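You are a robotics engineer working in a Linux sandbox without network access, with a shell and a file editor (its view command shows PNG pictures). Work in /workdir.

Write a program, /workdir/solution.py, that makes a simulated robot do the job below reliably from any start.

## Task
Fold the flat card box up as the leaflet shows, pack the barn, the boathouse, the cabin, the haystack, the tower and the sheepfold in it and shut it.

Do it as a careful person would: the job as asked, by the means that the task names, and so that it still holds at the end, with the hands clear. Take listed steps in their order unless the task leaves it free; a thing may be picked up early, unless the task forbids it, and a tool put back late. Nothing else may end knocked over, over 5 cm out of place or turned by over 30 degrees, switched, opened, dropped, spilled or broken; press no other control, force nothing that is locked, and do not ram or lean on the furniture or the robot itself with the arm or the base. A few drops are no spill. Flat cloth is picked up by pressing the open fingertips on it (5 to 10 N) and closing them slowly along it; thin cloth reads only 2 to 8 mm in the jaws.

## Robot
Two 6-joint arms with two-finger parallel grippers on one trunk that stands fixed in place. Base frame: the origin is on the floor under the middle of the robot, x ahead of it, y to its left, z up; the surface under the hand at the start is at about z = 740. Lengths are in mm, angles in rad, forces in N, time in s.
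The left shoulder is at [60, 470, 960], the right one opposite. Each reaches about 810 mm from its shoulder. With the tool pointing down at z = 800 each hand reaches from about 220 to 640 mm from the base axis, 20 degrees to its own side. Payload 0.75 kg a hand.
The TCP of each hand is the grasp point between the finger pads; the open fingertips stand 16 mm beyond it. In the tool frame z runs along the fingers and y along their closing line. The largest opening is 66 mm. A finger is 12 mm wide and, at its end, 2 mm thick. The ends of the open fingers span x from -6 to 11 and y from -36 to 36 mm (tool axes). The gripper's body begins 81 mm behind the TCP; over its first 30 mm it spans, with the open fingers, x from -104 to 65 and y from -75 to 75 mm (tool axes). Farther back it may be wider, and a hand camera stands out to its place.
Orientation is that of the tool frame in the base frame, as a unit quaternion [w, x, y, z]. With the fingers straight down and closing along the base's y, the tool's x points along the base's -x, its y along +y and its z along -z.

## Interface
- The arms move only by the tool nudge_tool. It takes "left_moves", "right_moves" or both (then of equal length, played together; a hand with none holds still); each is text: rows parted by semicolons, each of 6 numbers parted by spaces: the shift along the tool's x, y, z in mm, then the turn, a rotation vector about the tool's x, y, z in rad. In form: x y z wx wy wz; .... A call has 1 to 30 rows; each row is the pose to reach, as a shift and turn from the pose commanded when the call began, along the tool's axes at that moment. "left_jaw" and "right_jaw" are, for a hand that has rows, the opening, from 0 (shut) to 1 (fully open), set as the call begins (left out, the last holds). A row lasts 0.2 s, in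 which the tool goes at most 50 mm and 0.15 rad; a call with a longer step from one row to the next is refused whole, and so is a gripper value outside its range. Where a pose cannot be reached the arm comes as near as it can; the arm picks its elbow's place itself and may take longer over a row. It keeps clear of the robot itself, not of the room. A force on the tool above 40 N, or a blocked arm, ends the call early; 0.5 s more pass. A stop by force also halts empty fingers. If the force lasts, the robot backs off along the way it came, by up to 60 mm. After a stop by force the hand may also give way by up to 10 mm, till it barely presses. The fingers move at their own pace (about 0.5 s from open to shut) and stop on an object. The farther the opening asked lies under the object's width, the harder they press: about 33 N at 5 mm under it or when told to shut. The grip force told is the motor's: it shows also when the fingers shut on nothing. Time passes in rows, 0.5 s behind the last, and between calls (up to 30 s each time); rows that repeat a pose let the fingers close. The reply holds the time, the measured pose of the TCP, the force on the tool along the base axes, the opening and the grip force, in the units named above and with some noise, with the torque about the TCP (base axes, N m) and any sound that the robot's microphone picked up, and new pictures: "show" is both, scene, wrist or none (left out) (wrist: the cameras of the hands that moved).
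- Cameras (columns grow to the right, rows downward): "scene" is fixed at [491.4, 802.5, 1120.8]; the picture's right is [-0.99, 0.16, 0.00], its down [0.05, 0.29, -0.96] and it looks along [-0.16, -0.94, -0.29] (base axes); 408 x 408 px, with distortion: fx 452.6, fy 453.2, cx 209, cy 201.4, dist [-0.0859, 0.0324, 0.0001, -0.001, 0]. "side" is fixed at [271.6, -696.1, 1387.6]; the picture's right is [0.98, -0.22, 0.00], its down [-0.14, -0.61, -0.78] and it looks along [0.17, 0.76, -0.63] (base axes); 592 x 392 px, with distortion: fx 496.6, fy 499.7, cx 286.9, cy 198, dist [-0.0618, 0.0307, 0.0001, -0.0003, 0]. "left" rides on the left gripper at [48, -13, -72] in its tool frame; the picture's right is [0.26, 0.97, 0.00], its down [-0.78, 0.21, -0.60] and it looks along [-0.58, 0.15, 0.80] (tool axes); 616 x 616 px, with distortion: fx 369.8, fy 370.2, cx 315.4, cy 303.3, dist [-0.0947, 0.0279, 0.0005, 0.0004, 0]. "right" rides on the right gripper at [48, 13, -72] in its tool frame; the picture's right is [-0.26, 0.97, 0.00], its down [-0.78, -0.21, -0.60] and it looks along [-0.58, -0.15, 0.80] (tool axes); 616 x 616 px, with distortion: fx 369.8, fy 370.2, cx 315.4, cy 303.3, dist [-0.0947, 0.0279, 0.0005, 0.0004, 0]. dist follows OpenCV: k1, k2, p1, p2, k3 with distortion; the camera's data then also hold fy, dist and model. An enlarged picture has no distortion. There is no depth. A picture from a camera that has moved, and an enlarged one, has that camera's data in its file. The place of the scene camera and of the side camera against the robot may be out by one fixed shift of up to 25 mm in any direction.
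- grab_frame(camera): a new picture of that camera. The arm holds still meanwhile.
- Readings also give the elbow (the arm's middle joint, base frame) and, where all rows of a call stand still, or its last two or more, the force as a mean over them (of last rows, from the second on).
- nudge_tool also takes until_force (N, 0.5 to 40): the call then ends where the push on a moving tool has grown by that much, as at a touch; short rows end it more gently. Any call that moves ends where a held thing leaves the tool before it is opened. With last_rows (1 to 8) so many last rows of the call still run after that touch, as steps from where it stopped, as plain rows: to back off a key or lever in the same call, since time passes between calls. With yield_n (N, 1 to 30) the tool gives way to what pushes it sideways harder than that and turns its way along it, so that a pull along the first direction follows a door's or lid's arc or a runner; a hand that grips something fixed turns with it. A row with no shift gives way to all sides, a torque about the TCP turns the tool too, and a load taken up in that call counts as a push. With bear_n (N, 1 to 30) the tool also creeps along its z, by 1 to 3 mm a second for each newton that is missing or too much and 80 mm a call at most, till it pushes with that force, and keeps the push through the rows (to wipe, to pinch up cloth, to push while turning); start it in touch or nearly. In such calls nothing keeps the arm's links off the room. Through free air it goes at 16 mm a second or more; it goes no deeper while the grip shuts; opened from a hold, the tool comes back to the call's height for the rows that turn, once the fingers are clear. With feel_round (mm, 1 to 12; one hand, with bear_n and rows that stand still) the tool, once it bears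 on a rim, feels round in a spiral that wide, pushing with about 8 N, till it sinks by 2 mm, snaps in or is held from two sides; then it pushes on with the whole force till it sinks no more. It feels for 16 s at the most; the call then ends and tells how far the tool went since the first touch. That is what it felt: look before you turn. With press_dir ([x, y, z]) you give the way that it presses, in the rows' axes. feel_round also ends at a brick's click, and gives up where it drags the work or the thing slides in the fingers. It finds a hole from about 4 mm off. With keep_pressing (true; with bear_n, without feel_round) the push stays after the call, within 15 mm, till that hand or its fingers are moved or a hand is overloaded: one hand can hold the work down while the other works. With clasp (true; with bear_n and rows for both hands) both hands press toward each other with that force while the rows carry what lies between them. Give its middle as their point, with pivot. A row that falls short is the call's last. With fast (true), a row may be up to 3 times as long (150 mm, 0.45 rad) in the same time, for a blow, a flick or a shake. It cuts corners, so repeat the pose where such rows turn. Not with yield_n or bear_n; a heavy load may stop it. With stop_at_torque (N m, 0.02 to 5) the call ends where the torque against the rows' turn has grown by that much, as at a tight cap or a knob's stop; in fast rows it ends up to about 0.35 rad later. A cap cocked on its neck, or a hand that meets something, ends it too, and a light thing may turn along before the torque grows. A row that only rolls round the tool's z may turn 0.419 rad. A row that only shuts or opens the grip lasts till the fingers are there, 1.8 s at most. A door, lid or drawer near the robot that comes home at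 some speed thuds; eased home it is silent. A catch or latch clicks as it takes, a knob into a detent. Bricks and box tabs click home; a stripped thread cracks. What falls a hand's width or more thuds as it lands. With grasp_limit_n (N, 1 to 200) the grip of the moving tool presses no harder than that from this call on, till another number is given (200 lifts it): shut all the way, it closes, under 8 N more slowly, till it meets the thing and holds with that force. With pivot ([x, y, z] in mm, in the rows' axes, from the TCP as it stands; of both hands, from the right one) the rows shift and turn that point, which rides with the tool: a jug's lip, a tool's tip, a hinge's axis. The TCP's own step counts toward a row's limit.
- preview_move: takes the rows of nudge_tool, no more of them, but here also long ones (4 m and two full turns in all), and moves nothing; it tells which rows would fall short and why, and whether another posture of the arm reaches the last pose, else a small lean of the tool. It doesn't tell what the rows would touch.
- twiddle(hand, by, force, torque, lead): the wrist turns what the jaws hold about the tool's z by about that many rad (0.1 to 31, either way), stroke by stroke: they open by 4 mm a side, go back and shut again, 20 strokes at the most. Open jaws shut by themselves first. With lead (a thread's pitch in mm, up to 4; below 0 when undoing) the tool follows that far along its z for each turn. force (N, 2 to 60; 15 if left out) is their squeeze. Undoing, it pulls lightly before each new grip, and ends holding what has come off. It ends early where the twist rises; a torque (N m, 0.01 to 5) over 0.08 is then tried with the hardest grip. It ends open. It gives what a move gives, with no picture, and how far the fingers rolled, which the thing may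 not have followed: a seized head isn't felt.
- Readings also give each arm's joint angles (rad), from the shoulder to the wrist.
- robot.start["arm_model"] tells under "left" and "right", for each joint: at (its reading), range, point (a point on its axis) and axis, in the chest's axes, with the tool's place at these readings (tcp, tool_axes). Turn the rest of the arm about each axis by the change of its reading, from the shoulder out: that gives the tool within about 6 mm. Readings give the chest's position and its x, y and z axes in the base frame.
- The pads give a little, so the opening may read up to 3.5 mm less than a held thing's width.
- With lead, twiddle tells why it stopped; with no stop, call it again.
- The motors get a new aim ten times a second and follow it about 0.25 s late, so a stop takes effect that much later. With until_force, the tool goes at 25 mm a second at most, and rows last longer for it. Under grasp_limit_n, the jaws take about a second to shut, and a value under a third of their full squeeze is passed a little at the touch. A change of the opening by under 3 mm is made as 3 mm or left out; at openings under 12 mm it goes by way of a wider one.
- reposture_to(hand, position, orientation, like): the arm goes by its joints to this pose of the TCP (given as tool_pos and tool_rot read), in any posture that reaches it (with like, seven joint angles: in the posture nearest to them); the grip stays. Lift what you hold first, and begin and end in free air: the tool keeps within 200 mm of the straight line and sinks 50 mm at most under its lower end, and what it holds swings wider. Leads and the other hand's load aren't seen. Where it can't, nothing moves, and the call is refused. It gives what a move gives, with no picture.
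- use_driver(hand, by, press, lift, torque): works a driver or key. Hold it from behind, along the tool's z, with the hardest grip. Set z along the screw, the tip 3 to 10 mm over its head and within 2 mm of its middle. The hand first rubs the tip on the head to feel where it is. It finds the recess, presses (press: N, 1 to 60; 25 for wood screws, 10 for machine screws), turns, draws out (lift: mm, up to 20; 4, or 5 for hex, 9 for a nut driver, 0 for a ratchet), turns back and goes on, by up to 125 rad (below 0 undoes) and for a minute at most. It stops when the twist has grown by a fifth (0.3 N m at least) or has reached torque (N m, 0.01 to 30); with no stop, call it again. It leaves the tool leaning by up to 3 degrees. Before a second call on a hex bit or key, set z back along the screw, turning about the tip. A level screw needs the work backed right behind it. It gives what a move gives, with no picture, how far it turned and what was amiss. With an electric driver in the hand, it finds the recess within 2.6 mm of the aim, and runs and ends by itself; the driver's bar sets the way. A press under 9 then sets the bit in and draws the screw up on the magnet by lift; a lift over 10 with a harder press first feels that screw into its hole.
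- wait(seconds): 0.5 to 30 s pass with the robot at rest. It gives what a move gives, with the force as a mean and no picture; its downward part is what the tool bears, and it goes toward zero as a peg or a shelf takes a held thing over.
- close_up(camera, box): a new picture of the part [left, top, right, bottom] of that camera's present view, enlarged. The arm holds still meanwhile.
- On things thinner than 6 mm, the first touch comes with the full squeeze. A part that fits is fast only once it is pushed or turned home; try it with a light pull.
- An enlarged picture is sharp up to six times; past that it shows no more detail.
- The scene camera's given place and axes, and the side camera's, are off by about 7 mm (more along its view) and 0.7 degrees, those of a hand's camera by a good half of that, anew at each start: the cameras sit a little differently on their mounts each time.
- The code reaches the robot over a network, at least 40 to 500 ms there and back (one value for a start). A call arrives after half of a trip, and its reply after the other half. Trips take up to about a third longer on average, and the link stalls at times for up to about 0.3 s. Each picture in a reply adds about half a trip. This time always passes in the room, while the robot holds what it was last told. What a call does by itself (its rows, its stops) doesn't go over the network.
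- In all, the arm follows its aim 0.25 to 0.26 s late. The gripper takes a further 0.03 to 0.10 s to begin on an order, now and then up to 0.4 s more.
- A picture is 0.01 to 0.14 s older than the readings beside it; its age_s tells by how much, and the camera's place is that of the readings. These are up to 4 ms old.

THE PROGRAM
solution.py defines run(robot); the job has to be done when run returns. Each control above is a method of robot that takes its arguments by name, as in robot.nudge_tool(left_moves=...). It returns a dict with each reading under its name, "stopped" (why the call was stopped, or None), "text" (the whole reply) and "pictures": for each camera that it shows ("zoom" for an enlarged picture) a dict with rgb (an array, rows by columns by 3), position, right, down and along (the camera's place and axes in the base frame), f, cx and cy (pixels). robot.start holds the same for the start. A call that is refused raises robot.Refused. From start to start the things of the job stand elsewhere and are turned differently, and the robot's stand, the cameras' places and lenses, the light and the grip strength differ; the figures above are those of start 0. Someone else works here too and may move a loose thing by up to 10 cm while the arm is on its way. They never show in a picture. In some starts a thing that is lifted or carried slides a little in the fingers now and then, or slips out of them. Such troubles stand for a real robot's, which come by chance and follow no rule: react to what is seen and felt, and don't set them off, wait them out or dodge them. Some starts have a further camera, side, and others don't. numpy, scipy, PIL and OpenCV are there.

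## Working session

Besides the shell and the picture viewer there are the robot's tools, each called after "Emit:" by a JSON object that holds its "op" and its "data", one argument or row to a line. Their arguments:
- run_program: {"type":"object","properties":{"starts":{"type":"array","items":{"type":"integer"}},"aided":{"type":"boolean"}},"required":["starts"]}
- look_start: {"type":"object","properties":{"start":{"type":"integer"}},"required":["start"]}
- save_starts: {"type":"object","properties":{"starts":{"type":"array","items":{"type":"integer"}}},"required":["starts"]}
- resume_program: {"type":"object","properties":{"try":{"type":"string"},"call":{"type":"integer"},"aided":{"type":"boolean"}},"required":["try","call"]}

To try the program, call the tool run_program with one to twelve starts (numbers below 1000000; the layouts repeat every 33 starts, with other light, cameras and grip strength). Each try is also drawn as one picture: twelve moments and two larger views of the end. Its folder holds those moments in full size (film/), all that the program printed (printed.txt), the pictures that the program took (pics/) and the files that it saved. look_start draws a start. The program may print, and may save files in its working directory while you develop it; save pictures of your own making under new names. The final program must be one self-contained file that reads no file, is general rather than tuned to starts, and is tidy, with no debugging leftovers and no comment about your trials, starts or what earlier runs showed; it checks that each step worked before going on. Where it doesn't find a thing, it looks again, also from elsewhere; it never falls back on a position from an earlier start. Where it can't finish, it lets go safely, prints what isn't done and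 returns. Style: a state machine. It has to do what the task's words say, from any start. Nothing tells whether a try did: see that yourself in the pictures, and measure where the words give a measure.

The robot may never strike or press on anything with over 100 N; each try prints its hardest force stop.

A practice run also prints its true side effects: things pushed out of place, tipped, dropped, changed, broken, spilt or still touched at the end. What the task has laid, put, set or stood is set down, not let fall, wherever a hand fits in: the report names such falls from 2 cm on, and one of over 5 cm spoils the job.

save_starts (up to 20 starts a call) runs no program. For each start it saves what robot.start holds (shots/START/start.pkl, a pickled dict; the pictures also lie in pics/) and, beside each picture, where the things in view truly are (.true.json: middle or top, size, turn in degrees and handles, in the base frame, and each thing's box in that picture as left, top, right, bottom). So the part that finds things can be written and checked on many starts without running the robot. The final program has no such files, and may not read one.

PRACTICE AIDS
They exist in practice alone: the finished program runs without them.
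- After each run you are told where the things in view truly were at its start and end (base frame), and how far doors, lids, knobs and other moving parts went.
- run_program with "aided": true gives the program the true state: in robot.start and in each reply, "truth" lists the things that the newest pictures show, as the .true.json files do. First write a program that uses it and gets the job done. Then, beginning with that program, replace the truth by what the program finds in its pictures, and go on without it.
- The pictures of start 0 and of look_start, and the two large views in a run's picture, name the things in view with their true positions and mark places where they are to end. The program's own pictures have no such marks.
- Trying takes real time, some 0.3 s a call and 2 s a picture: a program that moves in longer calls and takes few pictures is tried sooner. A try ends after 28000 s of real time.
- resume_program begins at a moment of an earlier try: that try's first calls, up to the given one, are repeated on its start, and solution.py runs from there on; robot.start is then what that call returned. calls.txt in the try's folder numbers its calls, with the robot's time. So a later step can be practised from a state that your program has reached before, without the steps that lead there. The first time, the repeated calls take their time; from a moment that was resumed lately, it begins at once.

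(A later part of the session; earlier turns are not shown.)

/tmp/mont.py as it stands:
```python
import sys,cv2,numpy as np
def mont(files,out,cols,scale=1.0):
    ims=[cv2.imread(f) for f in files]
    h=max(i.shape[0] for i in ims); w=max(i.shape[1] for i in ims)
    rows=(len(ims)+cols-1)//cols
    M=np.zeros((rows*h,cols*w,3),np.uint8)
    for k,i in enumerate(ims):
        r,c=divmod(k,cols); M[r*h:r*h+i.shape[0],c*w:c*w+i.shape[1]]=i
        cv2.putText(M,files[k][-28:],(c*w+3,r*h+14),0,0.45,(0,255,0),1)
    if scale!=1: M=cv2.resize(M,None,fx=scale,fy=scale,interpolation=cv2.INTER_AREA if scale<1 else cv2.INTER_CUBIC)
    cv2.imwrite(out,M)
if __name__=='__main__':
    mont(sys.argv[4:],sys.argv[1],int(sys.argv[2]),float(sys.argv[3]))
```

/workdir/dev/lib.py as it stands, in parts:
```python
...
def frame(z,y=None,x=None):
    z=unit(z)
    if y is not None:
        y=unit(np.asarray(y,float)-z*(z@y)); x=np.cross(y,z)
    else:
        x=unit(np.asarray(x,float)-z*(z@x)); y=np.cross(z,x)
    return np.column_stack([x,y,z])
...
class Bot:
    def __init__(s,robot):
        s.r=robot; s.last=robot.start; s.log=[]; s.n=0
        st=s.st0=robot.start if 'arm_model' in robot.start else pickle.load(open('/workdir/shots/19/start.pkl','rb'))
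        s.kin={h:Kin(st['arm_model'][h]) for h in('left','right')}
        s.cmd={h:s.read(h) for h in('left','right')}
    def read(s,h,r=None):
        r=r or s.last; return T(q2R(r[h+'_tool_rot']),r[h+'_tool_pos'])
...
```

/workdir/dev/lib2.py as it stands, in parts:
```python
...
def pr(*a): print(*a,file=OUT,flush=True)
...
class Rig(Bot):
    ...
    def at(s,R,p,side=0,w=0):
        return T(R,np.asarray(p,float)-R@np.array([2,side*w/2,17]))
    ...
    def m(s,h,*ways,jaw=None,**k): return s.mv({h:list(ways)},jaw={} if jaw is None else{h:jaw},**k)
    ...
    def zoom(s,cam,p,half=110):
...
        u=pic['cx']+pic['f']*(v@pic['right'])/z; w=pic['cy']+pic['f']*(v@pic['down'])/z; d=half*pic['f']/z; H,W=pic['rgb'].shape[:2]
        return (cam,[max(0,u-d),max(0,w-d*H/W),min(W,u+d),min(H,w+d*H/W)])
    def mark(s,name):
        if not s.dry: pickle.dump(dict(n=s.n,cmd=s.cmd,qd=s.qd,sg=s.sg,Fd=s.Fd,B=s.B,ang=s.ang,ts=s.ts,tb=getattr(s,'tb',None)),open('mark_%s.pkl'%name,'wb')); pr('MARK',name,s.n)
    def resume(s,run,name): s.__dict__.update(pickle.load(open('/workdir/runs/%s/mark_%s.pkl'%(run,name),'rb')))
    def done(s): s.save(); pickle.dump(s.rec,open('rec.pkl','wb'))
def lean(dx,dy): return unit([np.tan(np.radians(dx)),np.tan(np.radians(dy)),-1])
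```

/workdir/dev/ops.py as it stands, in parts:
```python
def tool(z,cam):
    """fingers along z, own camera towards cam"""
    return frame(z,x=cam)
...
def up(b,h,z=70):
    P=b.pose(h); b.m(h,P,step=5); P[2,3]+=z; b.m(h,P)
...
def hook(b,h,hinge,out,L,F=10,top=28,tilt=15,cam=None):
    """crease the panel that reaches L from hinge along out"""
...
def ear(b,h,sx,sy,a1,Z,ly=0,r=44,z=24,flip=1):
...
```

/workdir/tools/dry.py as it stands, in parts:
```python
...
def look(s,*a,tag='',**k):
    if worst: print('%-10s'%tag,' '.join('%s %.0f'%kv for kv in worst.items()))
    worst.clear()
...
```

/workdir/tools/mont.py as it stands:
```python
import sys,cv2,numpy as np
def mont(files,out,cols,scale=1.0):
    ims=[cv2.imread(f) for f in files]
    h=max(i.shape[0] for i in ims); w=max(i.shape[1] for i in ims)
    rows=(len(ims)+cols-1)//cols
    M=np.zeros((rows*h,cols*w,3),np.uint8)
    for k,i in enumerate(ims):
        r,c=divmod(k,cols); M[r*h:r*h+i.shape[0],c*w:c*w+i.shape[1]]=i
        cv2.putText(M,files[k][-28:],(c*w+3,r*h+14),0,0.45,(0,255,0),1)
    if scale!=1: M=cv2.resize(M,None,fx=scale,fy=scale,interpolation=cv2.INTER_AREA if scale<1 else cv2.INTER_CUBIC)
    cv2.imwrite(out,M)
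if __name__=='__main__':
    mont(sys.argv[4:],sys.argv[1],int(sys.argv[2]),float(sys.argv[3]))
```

```bash
cd /workdir; cat dev/lib2.py dev/ops.py dev/e13.py; cat mk.sh o.sh
```

```text
OUT=open('o.txt','w')
def pr(*a): print(*a,file=OUT,flush=True)
CAL={19:dict(left=[-1.36,-1.28,1.44,3.97,-1.19,-0.6],right=[-2.25,-0.25,0.3,4.73,0.91,-2.84],box=(369,-51,1.7))}
KP=np.array([127,260,230,40,130,15.])
DZ={'left':-3.5,'right':1.5}
class Rig(Bot):
    frozen=False; dry=False
    def wid(s,h): return s.last[h+'_gripper_width']
    def __init__(s,robot,start=19):
        Bot.__init__(s,robot); c=CAL[start]
        s.dq={h:np.radians(c[h]) for h in('left','right')}; s.B=T(Rz(c['box'][2]),[c['box'][0],c['box'][1],740])
        s.sg={h:np.zeros(6) for h in s.dq}; s.qd={h:s.qt(h) for h in s.dq}; s.Fd={h:np.zeros(3) for h in s.dq}; s.rec=[]; s.ang={}; s.ts={'left':0,'right':0}
        s.w={h:s.last[h+'_gripper_width'] for h in s.dq}
    def qt(s,h): return s.kin[h].ik(s.read(h),s.q(h))[0]+s.dq[h]
    def Bh(s,h): return T(None,[0,0,-DZ[h]])@s.B
    def pose(s,h): return inv(s.Bh(h))@s.kin[h].fk(s.qt(h))
    def tip(s,h,side=0):
        return (s.pose(h)@np.array([2,side*s.wid(h)/2,17,1]))[:3]
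    def at(s,R,p,side=0,w=0):
        return T(R,np.asarray(p,float)-R@np.array([2,side*w/2,17]))
    def lag(s,h,q):
        A,_,pt=s.kin[h].fk(q,True); r=np.linalg.norm((0.5*(A[:3,3]+pt[3])-pt[1])[:2]); up=np.clip(1.25+(r-430)/130*0.75,1,2.2)
        g=s.sg[h]; f=np.array([.15,(up+.75)/2,.42,.15,.3,.15]); b=np.array([0,-(up-.75)/2,0,0,0,0])
        return np.radians(b+f*g)
    def plan(s,h,poses,forces):
        K=s.kin[h]; out=[]
        for P,F in zip(poses,forces):
            q,e=K.ik(s.Bh(h)@P,s.qd[h])
            if e>0.5: s.done(); raise Unreachable('%s %s %.1f %s'%(h,P[:3,3],e,np.degrees(q)))
            s.sg[h]=s.sg[h] if s.frozen else np.clip(s.sg[h]+(q-s.qd[h])/np.radians(0.08),-1,1); s.qd[h]=q
            Jm=K.fk(q,True)[1]; d=Jm[:3].T@(s.B[:3,:3]@F)/1000/KP
            out.append(K.fk(q-s.dq[h]+s.lag(h,q)+d))
        return out
    def mv(s,ways,jaw={},step=20,ang=0.1,hold=0,**k):
        """ways: hand -> list of pose or (pose,force), box frame"""
        hs=list(ways); seq={h:[] for h in hs}; fs={h:[] for h in hs}; cur={h:inv(s.Bh(h))@s.kin[h].fk(s.qd[h]) for h in hs}
        for i in range(len(ways[hs[0]])):
            tg={h:ways[h][i] if isinstance(ways[h][i],tuple) else(ways[h][i],np.zeros(3)) for h in hs}
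            n=max(max(np.linalg.norm(tg[h][0][:3,3]-cur[h][:3,3])/step,np.linalg.norm(vr(cur[h][:3,:3].T@tg[h][0][:3,:3]))/ang,np.linalg.norm(tg[h][1]-s.Fd[h])/2) for h in hs)
            n=max(1,int(np.ceil(n)))
            for h in hs:
                F=np.array(tg[h][1],float)
                seq[h]+=[interp(cur[h],tg[h][0],(j+1)/n) for j in range(n)]; fs[h]+=[s.Fd[h]+(F-s.Fd[h])*(j+1)/n for j in range(n)]
                cur[h]=tg[h][0]; s.Fd[h]=F
        r=s.path({h:s.plan(h,seq[h],fs[h]) for h in hs},jaw={h:j/66 for h,j in jaw.items()},step=48,ang=0.145,hold=hold,**k)
        if r.get('stopped'):
            for h in s.dq: s.cmd[h]=s.read(h); s.qd[h]=s.qt(h); s.Fd[h]=np.zeros(3)
        s.rec.append((dict(s.cmd),dict(s.qd),{k:v for k,v in s.last.items() if k not in('pictures','truth')}))
        return r
    def m(s,h,*ways,jaw=None,**k): return s.mv({h:list(ways)},jaw={} if jaw is None else{h:jaw},**k)
    def look(s,*cams,tag='',upd=True):
        o={}; ab=lambda n:''.join(w[0] for w in n.split()).upper() if ' ' in n else n; TH={}
        for c in cams:
            r=s.snap(c,tag) if isinstance(c,str) else s.snap(c[0],tag,c[1]); th=things(r)
            TH.update({ab(n):t for n,t in th.items() if 'now' in t})
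            if 'flat card box' in th: s.tb=th['flat card box']
        o={n:t['now'] for n,t in TH.items()}; s.ang.update(o); PP=panel_poses(s.ang); A=[[0,0,1.5]]; W=[s.tb['centre']]
        for n,t in TH.items():
            par=PANELS[n][0]
            if par=='floor' or (par in o and (PANELS[par][0]=='floor' or PANELS[par][0] in o)): A.append((PP[par]@np.r_[PANELS[n][1],1.5,1])[:3]); W.append(t['pivot'])
        A=np.array(A,float)[:,:2]; W=np.array(W,float)[:,:2]; a=A-A.mean(0); w=W-W.mean(0); y0=np.radians(s.tb['yaw'])
        yaw=np.arctan2((a[:,0]*w[:,1]-a[:,1]*w[:,0]).sum()+3000*np.sin(y0),(a*w).sum()+3000*np.cos(y0)); R=Rz(np.degrees(yaw))
        if upd and s.tb['tilt']<3: s.B=T(R,np.r_[W.mean(0)-R[:2,:2]@A.mean(0),740])
        pr(tag,' '.join('%s=%.0f'%(n,a) for n,a in sorted(o.items()) if abs(a)>0.6),'| box %.0f %.0f %.1f'%(*s.B[:2,3],np.degrees(yaw)),'t%d'%s.tb['tilt'] if s.tb['tilt'] else '',*['|%s %.0f %.0f %.0f f %.0f %.0f %.0f'%(h[0].upper(),*s.tip(h,s.ts[h]),*s.f(h)) for h in('left','right')])
    def zoom(s,cam,p,half=110):
        pic=s.st0['pictures'][cam]; X=s.B@np.r_[p,1]; v=X[:3]-pic['position']; z=v@pic['along']
        u=pic['cx']+pic['f']*(v@pic['right'])/z; w=pic['cy']+pic['f']*(v@pic['down'])/z; d=half*pic['f']/z; H,W=pic['rgb'].shape[:2]
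        return (cam,[max(0,u-d),max(0,w-d*H/W),min(W,u+d),min(H,w+d*H/W)])
    def mark(s,name):
        if not s.dry: pickle.dump(dict(n=s.n,cmd=s.cmd,qd=s.qd,sg=s.sg,Fd=s.Fd,B=s.B,ang=s.ang,ts=s.ts,tb=getattr(s,'tb',None)),open('mark_%s.pkl'%name,'wb')); pr('MARK',name,s.n)
    def resume(s,run,name): s.__dict__.update(pickle.load(open('/workdir/runs/%s/mark_%s.pkl'%(run,name),'rb')))
    def done(s): s.save(); pickle.dump(s.rec,open('rec.pkl','wb'))
def lean(dx,dy): return unit([np.tan(np.radians(dx)),np.tan(np.radians(dy)),-1])
def tool(z,cam):
    """fingers along z, own camera towards cam"""
    return frame(z,x=cam)
def hold(b,h,p,R,F=(0,0,-20),w=66):
    b.m(h,b.at(R,[p[0],p[1],70]),b.at(R,[p[0],p[1],12]),jaw=w); b.m(h,b.at(R,[p[0],p[1],4]),step=4)
    b.frozen=True; b.m(h,(b.at(R,[p[0],p[1],4]),[0,0,F[2]]),(b.at(R,[p[0],p[1],4]),F),step=4); b.frozen=False
def up(b,h,z=70):
    P=b.pose(h); b.m(h,P,step=5); P[2,3]+=z; b.m(h,P)
RH=tool(lean(0,-40),[0,1,0])
def drag(b,x,y,yaw=0):
    hold(b,'left',(0,20),RH,(0,0,-10)); G=inv(b.B)@T(Rz(yaw),[x,y,740]); P=G@b.pose('left'); d=G[:3,3]/np.linalg.norm(G[:3,3])
    b.m('left',(P,[0,0,-10]+6*d),step=10)
    if b.dry: b.B=b.B@G
    up(b,'left',30)
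def hook(b,h,hinge,out,L,F=10,top=28,tilt=15,cam=None):
    """crease the panel that reaches L from hinge along out"""
    out=np.array(out,float); z=np.array([0,0,1.]); hinge=np.array([hinge[0],hinge[1],0.]); t=np.radians(tilt)
    R=frame(-out*np.sin(t)-z*np.cos(t),x=cam); side=int(np.sign(R[:,1]@out)); b.ts[h]=side; at=lambda p:b.at(R,p,side,66)
    b.m(h,at(hinge+out*(L+10)+70*z),at(hinge+out*(L+6)+8*z),jaw=66); b.m(h,at(hinge+out*(L+5)),step=3); b.frozen=True
    b.m(h,(at(hinge+out*(L-.5)),-F*out),step=3); b.frozen=False; w=[]
    for a in np.radians(np.linspace(0,top,7)[1:]):
        u=out*np.cos(a)+z*np.sin(a); n=z*np.cos(a)-out*np.sin(a); w.append((at(hinge+(L-.5)*u),-F*u+min(4,a*12)*n))
    b.m(h,*w,step=3,hold=8); return R,side
def fold(b,h,hinge,out,L,R,side,a0,a1,r=37,Z='side',wait=0,back=35):
    out=np.array(out,float); z=np.array([0,0,1.]); hinge=np.array([hinge[0],hinge[1],1.5]); at=lambda p:b.at(R,p,side,66)
    U=lambda a:out*np.cos(np.radians(a))+z*np.sin(np.radians(a)); N=lambda a:U(a+90); dn=R[:,2]
    def P(a):
        k=np.clip((a-45)/35,0,1); return (1-k)*(hinge+L*U(a)-1.5*N(a)+min(11,L*U(a)[2]-2)*dn)+k*(hinge+r*U(a)-1.5*N(a))
    if a0<30: b.m(h,at(hinge+out*(L+12)+15*z),at(hinge+out*(L+6)+1*z),step=6)
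    w=[(at(P(a)),4*N(a)-(3*U(a) if a<50 else 0)) for a in np.linspace(a0,a1,int((a1-a0)/7)+2)]
    b.m(h,*w,step=5,hold=2)
    if wait: b.call('wait',seconds=wait)
    b.look(Z,tag='push%d w%d'%(a1,wait))
    b.m(h,*[at(P(a)) for a in np.linspace(a1-10,back,6)],step=8)

def side(b,sx,Z):
    hg=(sx*81.5,-50); o=(sx,0,0); R,sd=hook(b,'right',hg,o,49,F=12,tilt=13,cam=(0,1,0)); b.look(Z,tag='hook')
    fold(b,'right',hg,o,49,R,sd,12,150,Z=Z,wait=8,back=70); up(b,'right',45); b.look(Z,tag='rel')
def ear(b,h,sx,sy,a1,Z,ly=0,r=44,z=24,flip=1):
    n='RS' if sx>0 else 'LS'; A=b.ang.get(n,84); b.ts[h]=0
    def P(a,A,z=z):
        d=np.array([-sx*np.sin(np.radians(a)),sy*np.cos(np.radians(a)),0]); p=np.array([sx*(81.5+z/np.tan(np.radians(A))),sy*73.4,z])+r*d
        return b.at(tool([0,0,-1],flip*d),p)
    b.m(h,T(None,[0,0,60])@P(0,A),P(0,A),jaw=40); b.m(h,P(0,A),jaw=7)
    b.m(h,*[P(a,A+(88-A)*min(1,a/30)) for a in np.linspace(0,a1,15)[1:]],step=8,ang=0.14); b.call('wait',seconds=8); b.look(Z,tag='ear%d'%a1)
    b.m(h,*[P(a,86) for a in np.linspace(a1,82,6)[1:]],step=8,ang=0.14); b.m(h,P(82,86),T(None,[0,0,60])@P(82,86),jaw=25); b.look(Z,tag='rel')
def run(robot):
    b=Rig(robot)
    drag(b,390,-30,10); b.look('side',tag='drag')
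    hold(b,'left',(18,45),RH,(-6,0,-20),w=50); b.look('side',tag='hold'); side(b,-1,b.zoom('side',[-100,-30,20],100))
    b.m('right',b.at(tool(lean(0,20),(0,1,0)),[40,-120,120])); up(b,'left',30)
    drag(b,335,-30); b.look('side',tag='drag')
    hold(b,'left',(-18,45),RH,(6,0,-20),w=50); b.look('side',tag='hold'); side(b,1,b.zoom('side',[100,-30,20],100))
    up(b,'left',20); hold(b,'left',(0,60),RH,(0,0,-16),w=66); b.look('side',tag='hold'); b.mark('sides')
    Z=b.zoom('side',[0,-70,20],140)
    ear(b,'right',1,-1,135,Z,flip=1); b.m('right',b.at(tool([0,0,-1],(-1,0,0)),[0,-120,90]))
    ear(b,'right',-1,-1,135,Z,flip=-1); b.m('right',b.at(tool([0,0,-1],(-1,0,0)),[0,-150,90])); b.look(Z,tag='ears'); b.mark('ears')
    b.done()
#!/bin/bash
cd /workdir; out=""; for f in "$@"; do out="$out dev/$f.py"; done; cat $out > solution.py; python3 -m py_compile solution.py
#!/bin/bash
cd /workdir; d=$(ls -d runs/* | tail -1); echo $d; head -${4:-45} $d/o.txt | cut -c1-220
python3 tools/mont.py v/a.png ${1:-4} ${2:-0.7} $(ls $d/pics/*.png | grep -v /000_ | tail -${3:-12})
```

```bash
cd /workdir; cat tools/dry.py tools/clear.py tools/common.py tools/flatfit.py; ls start0/pics shots/19 shots/19/pics
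```

```text
"""dry run of solution.py's experiment: reach and clearances"""
import sys,pickle,os; sys.path.insert(0,'/workdir/tools'); os.chdir('/tmp')
import numpy as np, clear
src=open('/workdir/solution.py').read(); G={}; exec(src,G); Rig=G['Rig']
class Fake:
    start=pickle.load(open('/workdir/shots/19/start.pkl','rb'))
W={}; worst={}
def path(s,paths,jaw={},**k):
    for h in jaw: W[h]=jaw[h]*66
    for h in paths: s.cmd[h]=paths[h][-1]
    return {}
op=Rig.plan
def plan(s,h,poses,forces):
    o='left' if h=='right' else 'right'; Ao,_,po=s.kin[o].fk(s.qd[o],True); Q=clear.hand(Ao,W.get(o,66),po)
    for P in poses[::2]+poses[-1:]:
        q,e=s.kin[h].ik(s.Bh(h)@P); A,_,pt=s.kin[h].fk(q,True); X=clear.hand(A,W.get(h,66),pt)
        for k,v in(('hands',clear.between(X,Q)),('plate',clear.plate(X)),('table',X[clear.NF:,2].min()-740),('reach',603-np.linalg.norm(pt[3]-pt[1])),('q5',105-np.degrees(q[4])),('q5lo',np.degrees(q[4])),('q46',175-np.degrees(np.abs(q[[3,5]]).max()))): worst[k]=min(worst.get(k,999),v)
    return op(s,h,poses,forces)
def look(s,*a,tag='',**k):
    if worst: print('%-10s'%tag,' '.join('%s %.0f'%kv for kv in worst.items()))
    worst.clear()
Rig.path=path; Rig.plan=plan; Rig.look=look; Rig.dry=True; Rig.done=lambda s:None; Rig.call=lambda s,*a,**k:{}; Rig.snap=lambda s,*a,**k:{}
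Rig.pose=lambda s,h:G['inv'](s.Bh(h))@s.kin[h].fk(s.qd[h]); Rig.wid=lambda s,h:W.get(h,66)
G['run'](Fake()); look(None,tag='end')
"""clearance model of the gripper (dev only)"""
import numpy as np
from scipy.spatial import cKDTree
def boxpts(x,y,z,d=9):
    g=[np.linspace(a,b,max(2,int((b-a)/d)+1)) for a,b in(x,y,z)]; P=np.stack(np.meshgrid(*g,indexing='ij'),-1); m=np.ones(P.shape[:3],bool); m[1:-1,1:-1,1:-1]=False
    return P[m]
BODY=np.vstack([boxpts((-35,25),(-78,78),(-105,-72)),boxpts((-32,32),(-35,35),(-215,-97)),boxpts((25,65),(-22,22),(-95,-66)),boxpts((-120,-60),(-30,30),(-135,-90)),boxpts((-60,-35),(-15,15),(-125,-100))])
def finger():
    P=[]
    for z in np.arange(17,-72,-4.):
        s=min(17-z,65)/65; x0,x1=-3.5-28.5*s,7+18*s; t=2+25*min(17-z,52)/52; u=min(17-z,52)*0.07
        P+=[(x,y,z) for x in np.linspace(x0,x1,5) for y in(u,t)]
    return np.array(P)
FING=finger()
def fingers(w): return np.vstack([(FING+[0,w/2,0]),(FING+[0,w/2,0])*[1,-1,1]])
def hand(A,w,pt):
    P=np.vstack([fingers(w),BODY])@A[:3,:3].T+A[:3,3]; el,wr=pt[2],pt[3]; ax=(wr-el)/300; a=np.cross(ax,[0,0,1.]); a/=np.linalg.norm(a); b=np.cross(ax,a)
    F=np.array([el+ax*s+28*(np.cos(t)*a+np.sin(t)*b) for s in np.arange(0,320,15) for t in np.arange(0,6.2,0.785)])
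    return np.vstack([P,F])
NF=2*len(FING)
def plate(P): return np.linalg.norm(np.stack([np.maximum(P[:,0]-180,0),np.maximum(np.maximum(P[:,2]-833,788-P[:,2]),0)],1),axis=1).min()
def between(P,Q): return cKDTree(P).query(Q)[0].min()
import sys; sys.path.insert(0,'/workdir/dev')
from lib import *
def camT(p): 
    R=np.column_stack([p['right'],p['down'],p['along']]); u,_,vt=np.linalg.svd(R); return T(u@vt,p['position'])
def proj(p,C,X):
    X=np.asarray(X,float); Y=(X-C[:3,3])@C[:3,:3]; x=Y[...,0]/Y[...,2]; y=Y[...,1]/Y[...,2]
    d=p.get('dist'); 
    if d is not None:
        r=np.minimum(x*x+y*y,2.5); k=1+d[0]*r+d[1]*r*r
        x,y=x*k+2*d[2]*x*y+d[3]*(r+2*x*x),y*k+d[2]*(r+2*y*y)+2*d[3]*x*y
    return np.stack([p['f']*x+p['cx'],p.get('fy',p['f'])*y+p['cy']],-1)
def rect(p,C,B,x0,x1,y0,y1,s,z=3):
    xs=np.arange(x0,x1,1/s); ys=np.arange(y1,y0,-1/s); X,Y=np.meshgrid(xs,ys)
    P=np.stack([X,Y,X*0+z],-1)@B[:3,:3].T+B[:3,3]; uv=proj(p,C,P).astype(np.float32)
    return cv2.remap(p['rgb'],uv[...,0],uv[...,1],cv2.INTER_CUBIC)
def plots(series,out='/workdir/v/a.png',W=280,H=240):
    ims=[]
    for x,y in series:
        x=np.asarray(x);y=np.asarray(y); im=np.full((H,W,3),255,np.uint8); x0,x1,y0,y1=min(x.min(),0),max(x.max(),0),min(y.min(),0),max(y.max(),0)
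        u=lambda a:int(15+(a-x0)/(x1-x0+1e-9)*(W-30)); v=lambda a:int(H-20-(a-y0)/(y1-y0+1e-9)*(H-40))
        cv2.line(im,(u(0),0),(u(0),H),(200,200,200)); cv2.line(im,(0,v(0)),(W,v(0)),(200,200,200))
        for a,b in zip(x,y): cv2.circle(im,(u(a),v(b)),1,(200,0,0),-1)
        cv2.putText(im,'x %.2f..%.2f y %.2f..%.2f'%(x0,x1,y0,y1),(3,12),0,0.42,(0,0,0)); cv2.rectangle(im,(0,0),(W,H),0); ims.append(im)
    cv2.imwrite(out,np.hstack(ims))
from common import *
from scipy.optimize import least_squares
from scipy.ndimage import map_coordinates
HALF=np.array([(26,-178.5),(28,-181),(59,-181),(61,-178.5),(74,-178.5),(77,-132.4),(77,-125.6),(81.5,-125.6),(81.5,-74),(83,-74),(83,-131),(118,-131),(128,-112),(129,-73.3),(130.5,-73.3),(130.5,73.3),(129,73.3),(129,109),(120,128.5),(85,128.5),(85,74),(81.5,74),(81.5,125.7),(78,125.7),(78,130),(88,133),(99,142),(110,158),(119,176),(119,245),(79,260),(79,268.6),(74,268.6),(63,309)],float)
SLOT=np.array([(26,-72.5),(26,-68),(62,-68),(62,-72.5)],float)
def loops(H=HALF,S=SLOT):
    return [np.vstack([H,(H*[-1,1])[::-1]]),S,(S*[-1,1])[::-1]]
def samples(Ls,step=3,minlen=8):
    P=[];N=[];I=[]
    for k,Lp in enumerate(Ls):
        for i in range(len(Lp)):
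            a,b=Lp[i],Lp[(i+1)%len(Lp)]; l=np.linalg.norm(b-a)
            if l<minlen: continue
            n=max(1,int(l/step)); t=(b-a)/l
            for s in (np.arange(n)+.5)/n:
                if min(s,1-s)*l<1.5: continue
                P.append(a+s*(b-a)); N.append([t[1],-t[0]]); I.append((k,i,s))
    return np.array(P),np.array(N),I
def cardness(rgb):
    f=cv2.GaussianBlur(rgb.astype(np.float32),(0,0),0.8); return f[...,0]-f[...,2], f
def masks(p):
    c,f=cardness(p['rgb']); s=c/(f[...,0]+8); dark=f.max(2)<85
    return s,dark,f
def fit(p,C,B,H=HALF,S=SLOT,coarse=True):
    s,dark,f=masks(p); card=((s>0.33)&~dark&(f[...,1]>0.62*f[...,0])&(s<0.62)).astype(np.uint8)
    big=cv2.morphologyEx(dark.astype(np.uint8),cv2.MORPH_OPEN,np.ones((13,13))); big=cv2.dilate(big,np.ones((9,9)))
    card=cv2.morphologyEx(card,cv2.MORPH_CLOSE,np.ones((7,7)))
    P,N,I=samples(loops(H,S)); W=np.c_[P,np.full(len(P),3)]@B[:3,:3].T+B[:3,3]; WN=np.c_[N,N[:,0]*0]@B[:3,:3].T
    outer=np.array([(i[0]==0) and not(80<abs(q[0])<86 and abs(q[1])<126) for i,q in zip(I,P)])
    h,w=s.shape
    def ok(uv,C): 
        m=(uv[:,0]>3)&(uv[:,0]<w-4)&(uv[:,1]>3)&(uv[:,1]<h-4)&((W-C[:3,3])@C[:3,2]>20)
        m[m]=big[uv[m,1].astype(int),uv[m,0].astype(int)]==0; return m
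    if coarse:
        sc=np.where(big>0,0,np.where(card>0,1.,-1.)).astype(np.float32); sc=cv2.GaussianBlur(sc,(0,0),3)
        best=[]
        for a in np.arange(-9,9.1,1.5):
         for b in np.arange(-9,9.1,1.5):
          for c in np.arange(-8,8.1,2):
            C1=C@T(cv2.Rodrigues(np.radians([a,b,c]))[0]); 
            g=lambda X:map_coordinates(sc,proj(p,C1,X)[:,::-1].T,order=0)
            best.append(((g(W[outer][::3]-7*WN[outer][::3])-g(W[outer][::3]+7*WN[outer][::3])).sum(),a,b,c))
        _,a,b,c=max(best); C=C@T(rv(np.radians([a,b,c])))
    c=f[...,0]-f[...,2]
    for rad in ((20,12,8,5,3,2.5,2.5) if coarse else (3,2.5,2.5)):
        uv=proj(p,C,W); m=ok(uv,C)
        if rad>4: m&=outer
        d=proj(p,C,W+WN*0.5)-uv; t=proj(p,C,W+np.cross(WN,[0,0,1])*0.5)-uv; n=np.c_[t[:,1],-t[:,0]]; n/=np.linalg.norm(n,axis=1)[:,None]; n*=np.sign((n*d).sum(1))[:,None]
        o=np.arange(-rad-1,rad+1.01,0.5); Q=uv[m,None]+n[m,None]*o[None,:,None]
        v=map_coordinates(c,[Q[...,1],Q[...,0]],order=1,mode='nearest'); g=v[:,:-4]-v[:,4:]; k=g[:,1:-1].argmax(1)+1; r=np.arange(len(k))
        g0,g1,g2=g[r,k-1],g[r,k],g[r,k+1]; off=o[k+2]+0.5*np.clip(0.5*(g0-g2)/np.minimum(g0-2*g1+g2,-1e-6),-1,1)
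        good=g1>12; idx=np.where(m)[0][good]; tg=uv[idx]+n[idx]*off[good,None]
        facing=((C[:3,3]-W[idx])*WN[idx]).sum(1)/np.abs(C[2,3]-743)
        wt=np.where(facing>0.15,0.3,1)
        fn=lambda x:((proj(p,C@T(rv(x[:3]/300),x[3:]),W[idx])-tg)*n[idx]).sum(1)*wt
        sol=least_squares(fn,np.zeros(6),loss='cauchy',f_scale=max(0.5,rad/6)); C=C@T(rv(sol.x[:3]/300),sol.x[3:])
    return C,dict(I=[I[i] for i in idx],tg=tg,n=n[idx],wt=wt,res=sol.fun,W=W[idx],J=sol.jac)
shots/19:
pics
start.pkl

shots/19/pics:
000_left.json
000_left.png
000_left.true.json
000_right.json
000_right.png
000_right.true.json
000_scene.json
000_scene.png
000_scene.true.json
000_side.json
000_side.png
000_side.true.json

start0/pics:
000_left.json
000_left.png
000_right.json
000_right.png
000_scene.json
000_scene.png
000_side.json
000_side.png
```

View /workdir/start0/pics/000_side.png

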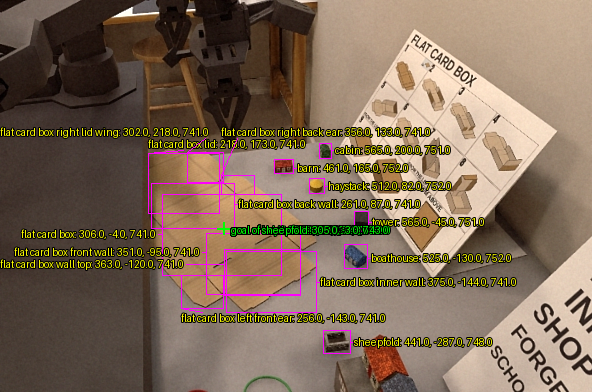

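```bash
cd /workdir; python3 - <<'E'
s=open('dev/e13.py').read()
s=s.replace("    ear(b,'right',1,-1,135,Z,flip=1)","    b.m('right',b.at(tool([0,0,-1],(-1,0,0)),[100,-120,110])); ear(b,'right',1,-1,135,Z,flip=1)")
open('dev/e13.py','w').write(s)
E
./mk.sh lib model lib2 ops e13; python3 tools/dry.py
```

```text
drag       hands 61 plate 108 table 31 reach 101 q5 24 q5lo 21 q46 82
hold       hands 98 plate 121 table 31 reach 148 q5 79 q5lo 23 q46 76
hook       hands 57 plate 14 table 75 reach 115 q5 26 q5lo 35 q46 18
push150 w8 hands 25 plate 11 table 77 reach 137 q5 61 q5lo 35 q46 18
rel        hands 26 plate 60 table 99 reach 138 q5 57 q5lo 42 q46 27
drag       hands 40 plate 77 table 31 reach 116 q5 46 q5lo 21 q46 36
hold       hands 110 plate 59 table 31 reach 174 q5 79 q5lo 24 q46 60
hook       hands 57 plate 195 table 75 reach 18 q5 14 q5lo 64 q46 44
push150 w8 hands 25 plate 123 table 77 reach 21 q5 20 q5lo 69 q46 41
rel        hands 26 plate 126 table 99 reach 49 q5 22 q5lo 70 q46 41
hold       hands 38 plate 59 table 31 reach 192 q5 76 q5lo 24 q46 59
ear135     hands 30 plate 129 table 105 reach 50 q5 22 q5lo 53 q46 47
rel        hands 31 plate 130 table 106 reach 92 q5 43 q5lo 54 q46 85
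ear135     hands 1 plate 18 table 105 reach 135 q5 45 q5lo 40 q46 26
rel        hands 2 plate 43 table 106 reach 146 q5 49 q5lo 47 q46 110
ears       hands 51 plate 94 table 167 reach 171 q5 49 q5lo 54 q46 114
```

```bash
cd /workdir; sed -i "s/hold(b,'left',(0,60),RH,(0,0,-16),w=66)/hold(b,'left',(0,95),RH,(0,0,-16),w=66)/" dev/e13.py; ./mk.sh lib model lib2 ops e13; python3 tools/dry.py | tail -6
```

```text
hold       hands 48 plate 59 table 31 reach 192 q5 76 q5lo 24 q46 51
ear135     hands 55 plate 129 table 105 reach 50 q5 22 q5lo 53 q46 47
rel        hands 56 plate 130 table 106 reach 92 q5 43 q5lo 54 q46 85
ear135     hands 7 plate 18 table 105 reach 135 q5 45 q5lo 40 q46 26
rel        hands 16 plate 43 table 106 reach 146 q5 49 q5lo 47 q46 110
ears       hands 85 plate 94 table 167 reach 171 q5 49 q5lo 54 q46 114
```

Emit:
{"op": "run_program", "data": {
  "starts": [19],
  "aided": true
}}

```text
start 19: the program ran to its end; ended at 198 s after 79 calls; force stops 0; side effects: post box back is still touched; picture: runs/022_start19/film.png
truly, at the start (base frame, mm): flat card box middle [369.0, -51.0, 741.0], turned 2.0 degrees; barn middle [539.0, -30.0, 752.0], turned 32.0 degrees; flat card box inside top [369.0, -49.0, 743.0], turned 2.0 degrees; boathouse middle [575.0, 189.0, 752.0], turned -65.0 degrees; cabin middle [493.0, -312.0, 751.0], turned 58.0 degrees; haystack middle [578.0, 82.0, 752.0], turned -3.0 degrees; tower middle [577.0, -117.0, 751.0], turned 35.0 degrees; sheepfold middle [568.0, 28.0, 748.0], turned -149.0 degrees; flat card box wall top middle [373.0, -180.0, 741.0], turned to -0.0 degrees (shut 90.0, open 0.0); flat card box front wall middle [372.0, -152.0, 741.0], turned to -0.0 degrees (shut 90.0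, open 0.0); flat card box inner wall middle [373.0, -208.0, 741.0], turned to 0.0 degrees (shut 90.0, open 0.0); flat card box right front ear middle [478.0, -150.0, 741.0], turned to -0.0 degrees (shut 90.0, open 0.0); flat card box left front ear middle [266.0, -156.0, 741.0], turned to -0.0 degrees (shut 90.0, open 0.0); flat card box lid middle [363.0, 146.0, 741.0], turned to 0.0 degrees (shut 90.0, open 0.0); flat card box left lid wing middle [267.0, 147.0, 741.0], turned to 0.0 degrees (shut 90.0, open 0.0); flat card box back wall middle [366.0, 50.0, 741.0], turned to -0.0 degrees (shut 90.0, open 0.0)
truly, at the end (base frame, mm): flat card box middle [340.0, -37.0, 741.0], turned 2.0 degrees; barn middle [553.0, -27.0, 752.0], turned 19.0 degrees; flat card box inside top [340.0, -35.0, 743.0], turned 2.0 degrees; boathouse middle [575.0, 189.0, 752.0], turned -65.0 degrees; cabin middle [493.0, -312.0, 751.0], turned 58.0 degrees; haystack middle [578.0, 82.0, 752.0], turned -3.0 degrees; tower middle [577.0, -117.0, 751.0], turned 35.0 degrees; sheepfold middle [568.0, 28.0, 748.0], turned -149.0 degrees; flat card box back wall middle [337.0, 65.0, 741.0], turned to -0.0 degrees (shut 90.0, open 0.0); flat card box right back ear middle [424.0, 67.0, 765.0], turned to -1.1 degrees (shut 90.0, open 0.0); flat card box left back ear middle [247.0, 61.0, 765.0], turned to -11.6 degrees (shut 90.0, open 0.0); flat card box lid middle [334.0, 161.0, 742.0], turned to 0.1 degrees (shut 90.0, open 0.0); flat card box inner wall middle [345.0, -193.0, 742.0], turned to -0.0 degrees (shut 90.0, open 0.0); flat card box wall top middle [345.0, -166.0, 742.0], turned to -0.0 degrees (shut 90.0, open 0.0); flat card box front wall middle [344.0, -138.0, 742.0],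 turned to 0.0 degrees (shut 90.0, open 0.0); flat card box right front ear middle [401.0, -114.0, 771.0], turned to 77.6 degrees (shut 90.0, open 0.0)
truly, parts that move: flat card box wall top turns from 90 (shut) to 0 (open) degrees: -0 at the start, -0 to -0 on the way, -0 at the end; flat card box front wall turns from 90 (shut) to 0 (open) degrees: -0 at the start, -0 to -0 on the way, 0 at the end; flat card box inner wall turns from 90 (shut) to 0 (open) degrees: 0 at the start, 0 to 0 on the way, -0 at the end; flat card box right front ear turns from 90 (shut) to 0 (open) degrees: -0 at the start, -7.6 to 131.5 on the way, 77.6 at the end; flat card box left front ear turns from 90 (shut) to 0 (open) degrees: -0 at the start, -26.4 to 129.5 on the way, 76.4 at the end; flat card box lid turns from 90 (shut) to 0 (open) degrees: 0 at the start, 0 to 0.1 on the way, 0.1 at the end; flat card box left lid wing turns from 90 (shut) to 0 (open) degrees: 0 at the start, 0 to 0 on the way, 0 at the end; flat card box back wall turns from 90 (shut) to 0 (open) degrees: -0 at the start, -0 to -0 on the way, -0 at the end
```

```bash
cd /workdir; ./o.sh 3 0.7 6
```

```text
runs/022_start19
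drag  | box 393 -31 5.0  |L 5 25 36 f 3 -4 -2 |R -25 -134 223 f -1 -0 0
hold  | box 394 -32 5.0  |L 20 45 6 f 9 -1 26 |R -26 -133 223 f 0 -0 -0
hook LS=20 | box 398 -31 8.1  |L 18 45 6 f 8 0 23 |R -127 -52 17 f -12 -4 -3
push150 w8 LBE=-26 LFE=-26 LS=146 | box 400 -30 9.6  |L 18 44 6 f 6 4 26 |R -52 -51 23 f -6 -6 9
rel LBE=-12 LFE=-12 LS=86 | box 400 -30 9.6  |L 17 45 6 f 5 2 24 |R -95 -52 79 f -0 -1 -2
drag LBE=-12 LFE=-12 LS=86 | box 340 -33 4.3  |L -10 20 34 f 0 -3 -2 |R 78 -120 119 f -1 -1 1
hold LBE=-12 LS=86 | box 340 -33 4.3  |L -17 44 5 f -4 -5 20 |R 78 -120 119 f -1 -1 1
hook LBE=-12 LS=86 RS=25 | box 338 -34 2.8  |L -17 44 5 f -7 1 25 |R 126 -49 21 f 17 1 -1
push150 w8 LBE=-12 LS=86 RBE=-8 RFE=-8 RS=138 | box 338 -35 1.9  |L -16 45 5 f -6 -2 22 |R 54 -45 28 f 6 3 2
rel LBE=-12 LS=86 RBE=-1 RFE=-1 RS=82 | box 338 -35 1.8  |L -17 45 5 f -5 -2 22 |R 96 -53 79 f -1 -0 -2
hold LBE=-12 LS=86 RBE=-1 RFE=-1 RS=82 | box 340 -37 1.9  |L 1 95 5 f 0 1 22 |R 96 -50 85 f 2 1 -2
MARK sides 59
ear135 LBE=-12 RBE=-1 RFE=132 RS=82 | box 340 -37 1.8  |L 1 95 5 f 0 0 20 |R 52 -42 23 f -2 -3 1
rel LBE=-12 RBE=-1 RFE=78 RS=79 | box 340 -37 1.9  |L 1 95 5 f 1 0 20 |R 40 -81 83 f -1 -0 -2
ear135 LBE=-12 LFE=130 LS=84 RBE=-1 | box 340 -37 1.8  |L 1 95 5 f 0 0 19 |R -50 -43 23 f -1 -2 1
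rel LBE=-12 LFE=76 RBE=-1 RFE=78 | box 340 -37 1.8  |L 1 95 5 f -0 0 19 |R -39 -82 82 f -0 -1 -3
ears LBE=-12 RBE=-1 RFE=78 | box 340 -37 1.9  |L 1 95 5 f 0 2 19 |R -2 -149 88 f 2 3 -2
MARK ears 79
```

View /workdir/v/a.png

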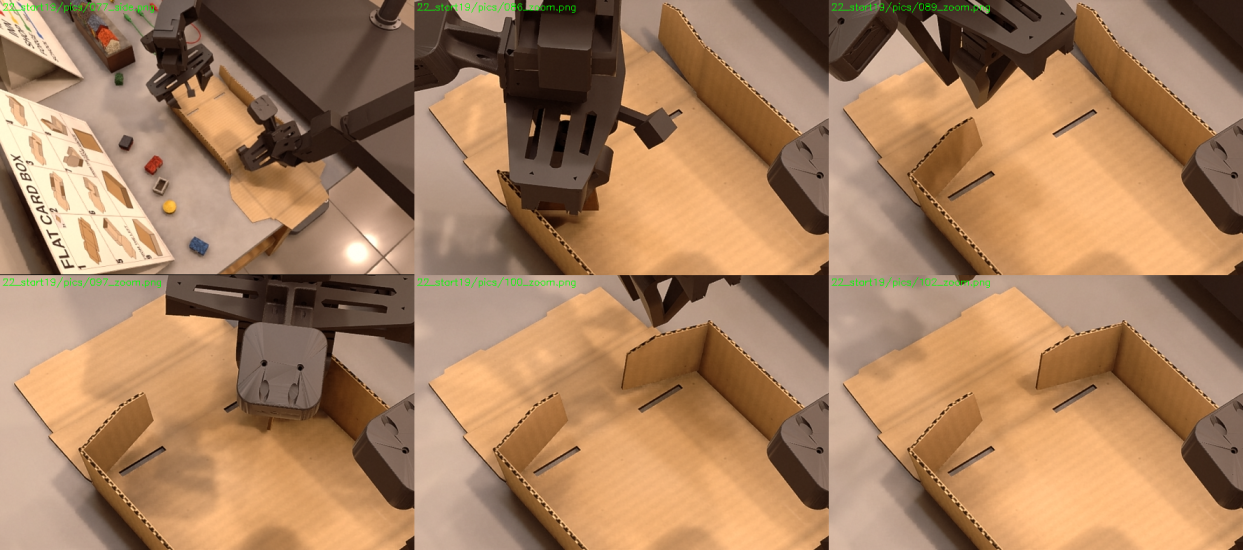

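```bash
cd /workdir; cat > dev/e14.py <<'E'
def run(robot):
    b=Rig(robot); b.resume('022_start19','ears')
    Z=b.zoom('side',[0,-90,30],150)
    b.frozen=True; b.m('left',(b.at(RH,[0,95,4]),[0,-6,-20])); b.frozen=False
    o=(0,-1,0); R,sd=hook(b,'right',(0,-132.4),o,46.6,F=12,tilt=13,cam=(-1,0,0)); b.look(Z,tag='hook')
    b.m('right',b.at(R,[0,-191,25],sd,66),step=6); b.look(Z,tag='rel')
    fold(b,'right',(0,-76.5),o,102.5,R,sd,5,92,r=40,Z=Z,wait=8,back=50); up(b,'right',60); b.look(Z,tag='rel'); b.mark('fw')
    w=44; b.ts['right']=-sd
    at=lambda y,z,t,w:b.at(frame(lean(t*0,t),x=(-1,0,0)),[0,y,z],-sd,w)
    b.m('right',at(-170,130,25,w),at(-170,62,25,w),jaw=w)
    b.m('right',at(-125,75,25,w),at(-82,86,25,w),step=6); b.look(Z,tag='a0')
    arc=lambda a,r=37:(-73+r*np.sin(np.radians(a))-2*np.cos(np.radians(a)),52+r*np.cos(np.radians(a))+2*np.sin(np.radians(a)))
    b.m('right',*[at(*arc(a),25*(1-a/90),w) for a in(15,30,45)],step=5); b.look(Z,tag='a45')
    b.m('right',*[at(*arc(a),25*(1-a/90),w) for a in(60,75,90)],step=5); b.look(Z,tag='a90')
    tr=lambda z,w:b.at(frame([0,0,-1],x=(-1,0,0)),[0,-79,z],sd,w)
    b.m('right',tr(45,44),tr(32,44),step=4); b.look(Z,tag='dn'); b.mark('dn')
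    for z,w in((25,34),(20,26),(18,18)):
        b.m('right',tr(z,w),jaw=w,step=4,grasp_limit_n=15); b.look(Z,tag='w%d'%w)
    r=b.m('right',tr(18,9),jaw=0,hold=6); pr(r['text'][-300:]); b.look(Z,tag='shut'); b.mark('shut')
    b.m('right',tr(18,9),jaw=25,hold=3); b.look(Z,tag='open')
    b.done()
E
./mk.sh lib model lib2 ops e14; sed -i 's/Rig.path=path;/Rig.path=lambda s,*a,**k:(path(s,*a,**k),{"text":""})[1];/' tools/dry.py; python3 tools/dry.py
```

```text
hook       hands 143 plate 75 table 31 reach 204 q5 56 q5lo 26 q46 51
rel        hands 162 plate 104 table 97 reach 226 q5 71 q5lo 34 q46 152
push92 w8  hands 61 plate 102 table 77 reach 157 q5 62 q5lo 31 q46 136
rel        hands 64 plate 105 table 116 reach 160 q5 53 q5lo 42 q46 136
a0         hands 141 plate 108 table 99 reach 201 q5 56 q5lo 33 q46 131
a45        hands 84 plate 114 table 126 reach 171 q5 60 q5lo 36 q46 137
a90        hands 51 plate 107 table 136 reach 130 q5 48 q5lo 47 q46 124
dn         hands 49 plate 101 table 114 reach 130 q5 48 q5lo 54 q46 124
w34        hands 54 plate 100 table 106 reach 132 q5 51 q5lo 53 q46 124
w26        hands 62 plate 99 table 102 reach 136 q5 53 q5lo 52 q46 124
w18        hands 67 plate 99 table 100 reach 140 q5 54 q5lo 51 q46 125
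shut       hands 73 plate 99 table 100 reach 145 q5 55 q5lo 50 q46 125
open       hands 73 plate 99 table 100 reach 145 q5 55 q5lo 50 q46 125
```

Emit:
{"op": "resume_program", "data": {
  "try": "022_start19",
  "call": 79,
  "aided": true
}}

```text
start 19: the program crashed; ended at 198 s after 0 calls; force stops 0; side effects: post box back is still touched; picture: runs/023_start19/film.png
truly, at the start (base frame, mm): flat card box middle [369.0, -51.0, 741.0], turned 2.0 degrees; barn middle [539.0, -30.0, 752.0], turned 32.0 degrees; flat card box inside top [369.0, -49.0, 743.0], turned 2.0 degrees; boathouse middle [575.0, 189.0, 752.0], turned -65.0 degrees; cabin middle [493.0, -312.0, 751.0], turned 58.0 degrees; haystack middle [578.0, 82.0, 752.0], turned -3.0 degrees; tower middle [577.0, -117.0, 751.0], turned 35.0 degrees; sheepfold middle [568.0, 28.0, 748.0], turned -149.0 degrees; flat card box wall top middle [373.0, -180.0, 741.0], turned to -0.0 degrees (shut 90.0, open 0.0); flat card box front wall middle [372.0, -152.0, 741.0], turned to -0.0 degrees (shut 90.0, open 0.0); flat card box inner wall middle [373.0, -208.0, 741.0], turned to 0.0 degrees (shut 90.0, open 0.0); flat card box right front ear middle [478.0, -150.0, 741.0], turned to -0.0 degrees (shut 90.0, open 0.0); flat card box left front ear middle [266.0, -156.0, 741.0], turned to -0.0 degrees (shut 90.0, open 0.0); flat card box lid middle [363.0, 146.0, 741.0], turned to 0.0 degrees (shut 90.0, open 0.0); flat card box left lid wing middle [267.0, 147.0, 741.0], turned to 0.0 degrees (shut 90.0, open 0.0); flat card box back wall middle [366.0, 50.0, 741.0], turned to -0.0 degrees (shut 90.0, open 0.0)
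truly, at the end (base frame, mm): flat card box middle [340.0, -37.0, 741.0], turned 2.0 degrees; barn middle [553.0, -27.0, 752.0], turned 19.0 degrees; flat card box inside top [340.0, -35.0, 743.0], turned 2.0 degrees; boathouse middle [575.0, 189.0, 752.0], turned -65.0 degrees; cabin middle [493.0, -312.0, 751.0], turned 58.0 degrees; haystack middle [578.0, 82.0, 752.0], turned -3.0 degrees; tower middle [577.0, -117.0, 751.0], turned 35.0 degrees; sheepfold middle [568.0, 28.0, 748.0], turned -149.0 degrees; flat card box back wall middle [337.0, 65.0, 741.0], turned to -0.0 degrees (shut 90.0, open 0.0); flat card box right back ear middle [424.0, 67.0, 765.0], turned to -1.1 degrees (shut 90.0, open 0.0); flat card box left back ear middle [247.0, 61.0, 765.0], turned to -11.6 degrees (shut 90.0, open 0.0); flat card box lid middle [334.0, 161.0, 742.0], turned to 0.1 degrees (shut 90.0, open 0.0); flat card box inner wall middle [345.0, -193.0, 742.0], turned to -0.0 degrees (shut 90.0, open 0.0); flat card box wall top middle [345.0, -166.0, 742.0], turned to -0.0 degrees (shut 90.0, open 0.0); flat card box front wall middle [344.0, -138.0, 742.0], turned to 0.0 degrees (shut 90.0, open 0.0); flat card box right front ear middle [401.0, -114.0, 771.0], turned to 77.6 degrees (shut 90.0, open 0.0)
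truly, parts that move: flat card box wall top turns from 90 (shut) to 0 (open) degrees: -0 at the start, -0 to -0 on the way, -0 at the end; flat card box front wall turns from 90 (shut) to 0 (open) degrees: -0 at the start, -0 to -0 on the way, 0 at the end; flat card box inner wall turns from 90 (shut) to 0 (open) degrees: 0 at the start, 0 to 0 on the way, -0 at the end; flat card box right front ear turns from 90 (shut) to 0 (open) degrees: -0 at the start, -7.6 to 131.5 on the way, 77.6 at the end; flat card box left front ear turns from 90 (shut) to 0 (open) degrees: -0 at the start, -26.4 to 129.5 on the way, 76.4 at the end; flat card box lid turns from 90 (shut) to 0 (open) degrees: 0 at the start, 0 to 0.1 on the way, 0.1 at the end; flat card box left lid wing turns from 90 (shut) to 0 (open) degrees: 0 at the start, 0 to 0 on the way, 0 at the end; flat card box back wall turns from 90 (shut) to 0 (open) degrees: -0 at the start, -0 to -0 on the way, -0 at the end
Traceback (most recent call last):
  File "solution.py", line 258, in run
    Z=b.zoom('side',[0,-90,30],150)
  File "solution.py", line 202, in zoom
    pic=s.st0['pictures'][cam]; X=s.B@np.r_[p,1]; v=X[:3]-pic['position']; z=v@pic['along']
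        ~~~~~~~~~~~~~~~~~^^^^^
KeyError: 'side'
```

```bash
cd /workdir; sed -i "s/robot.start if 'arm_model' in robot.start else/robot.start if 'scene' in robot.start.get('pictures',{}) else/" dev/lib.py; ./mk.sh lib model lib2 ops e14; python3 tools/dry.py | tail -1
```

```text
open       hands 73 plate 99 table 100 reach 145 q5 55 q5lo 50 q46 125
```

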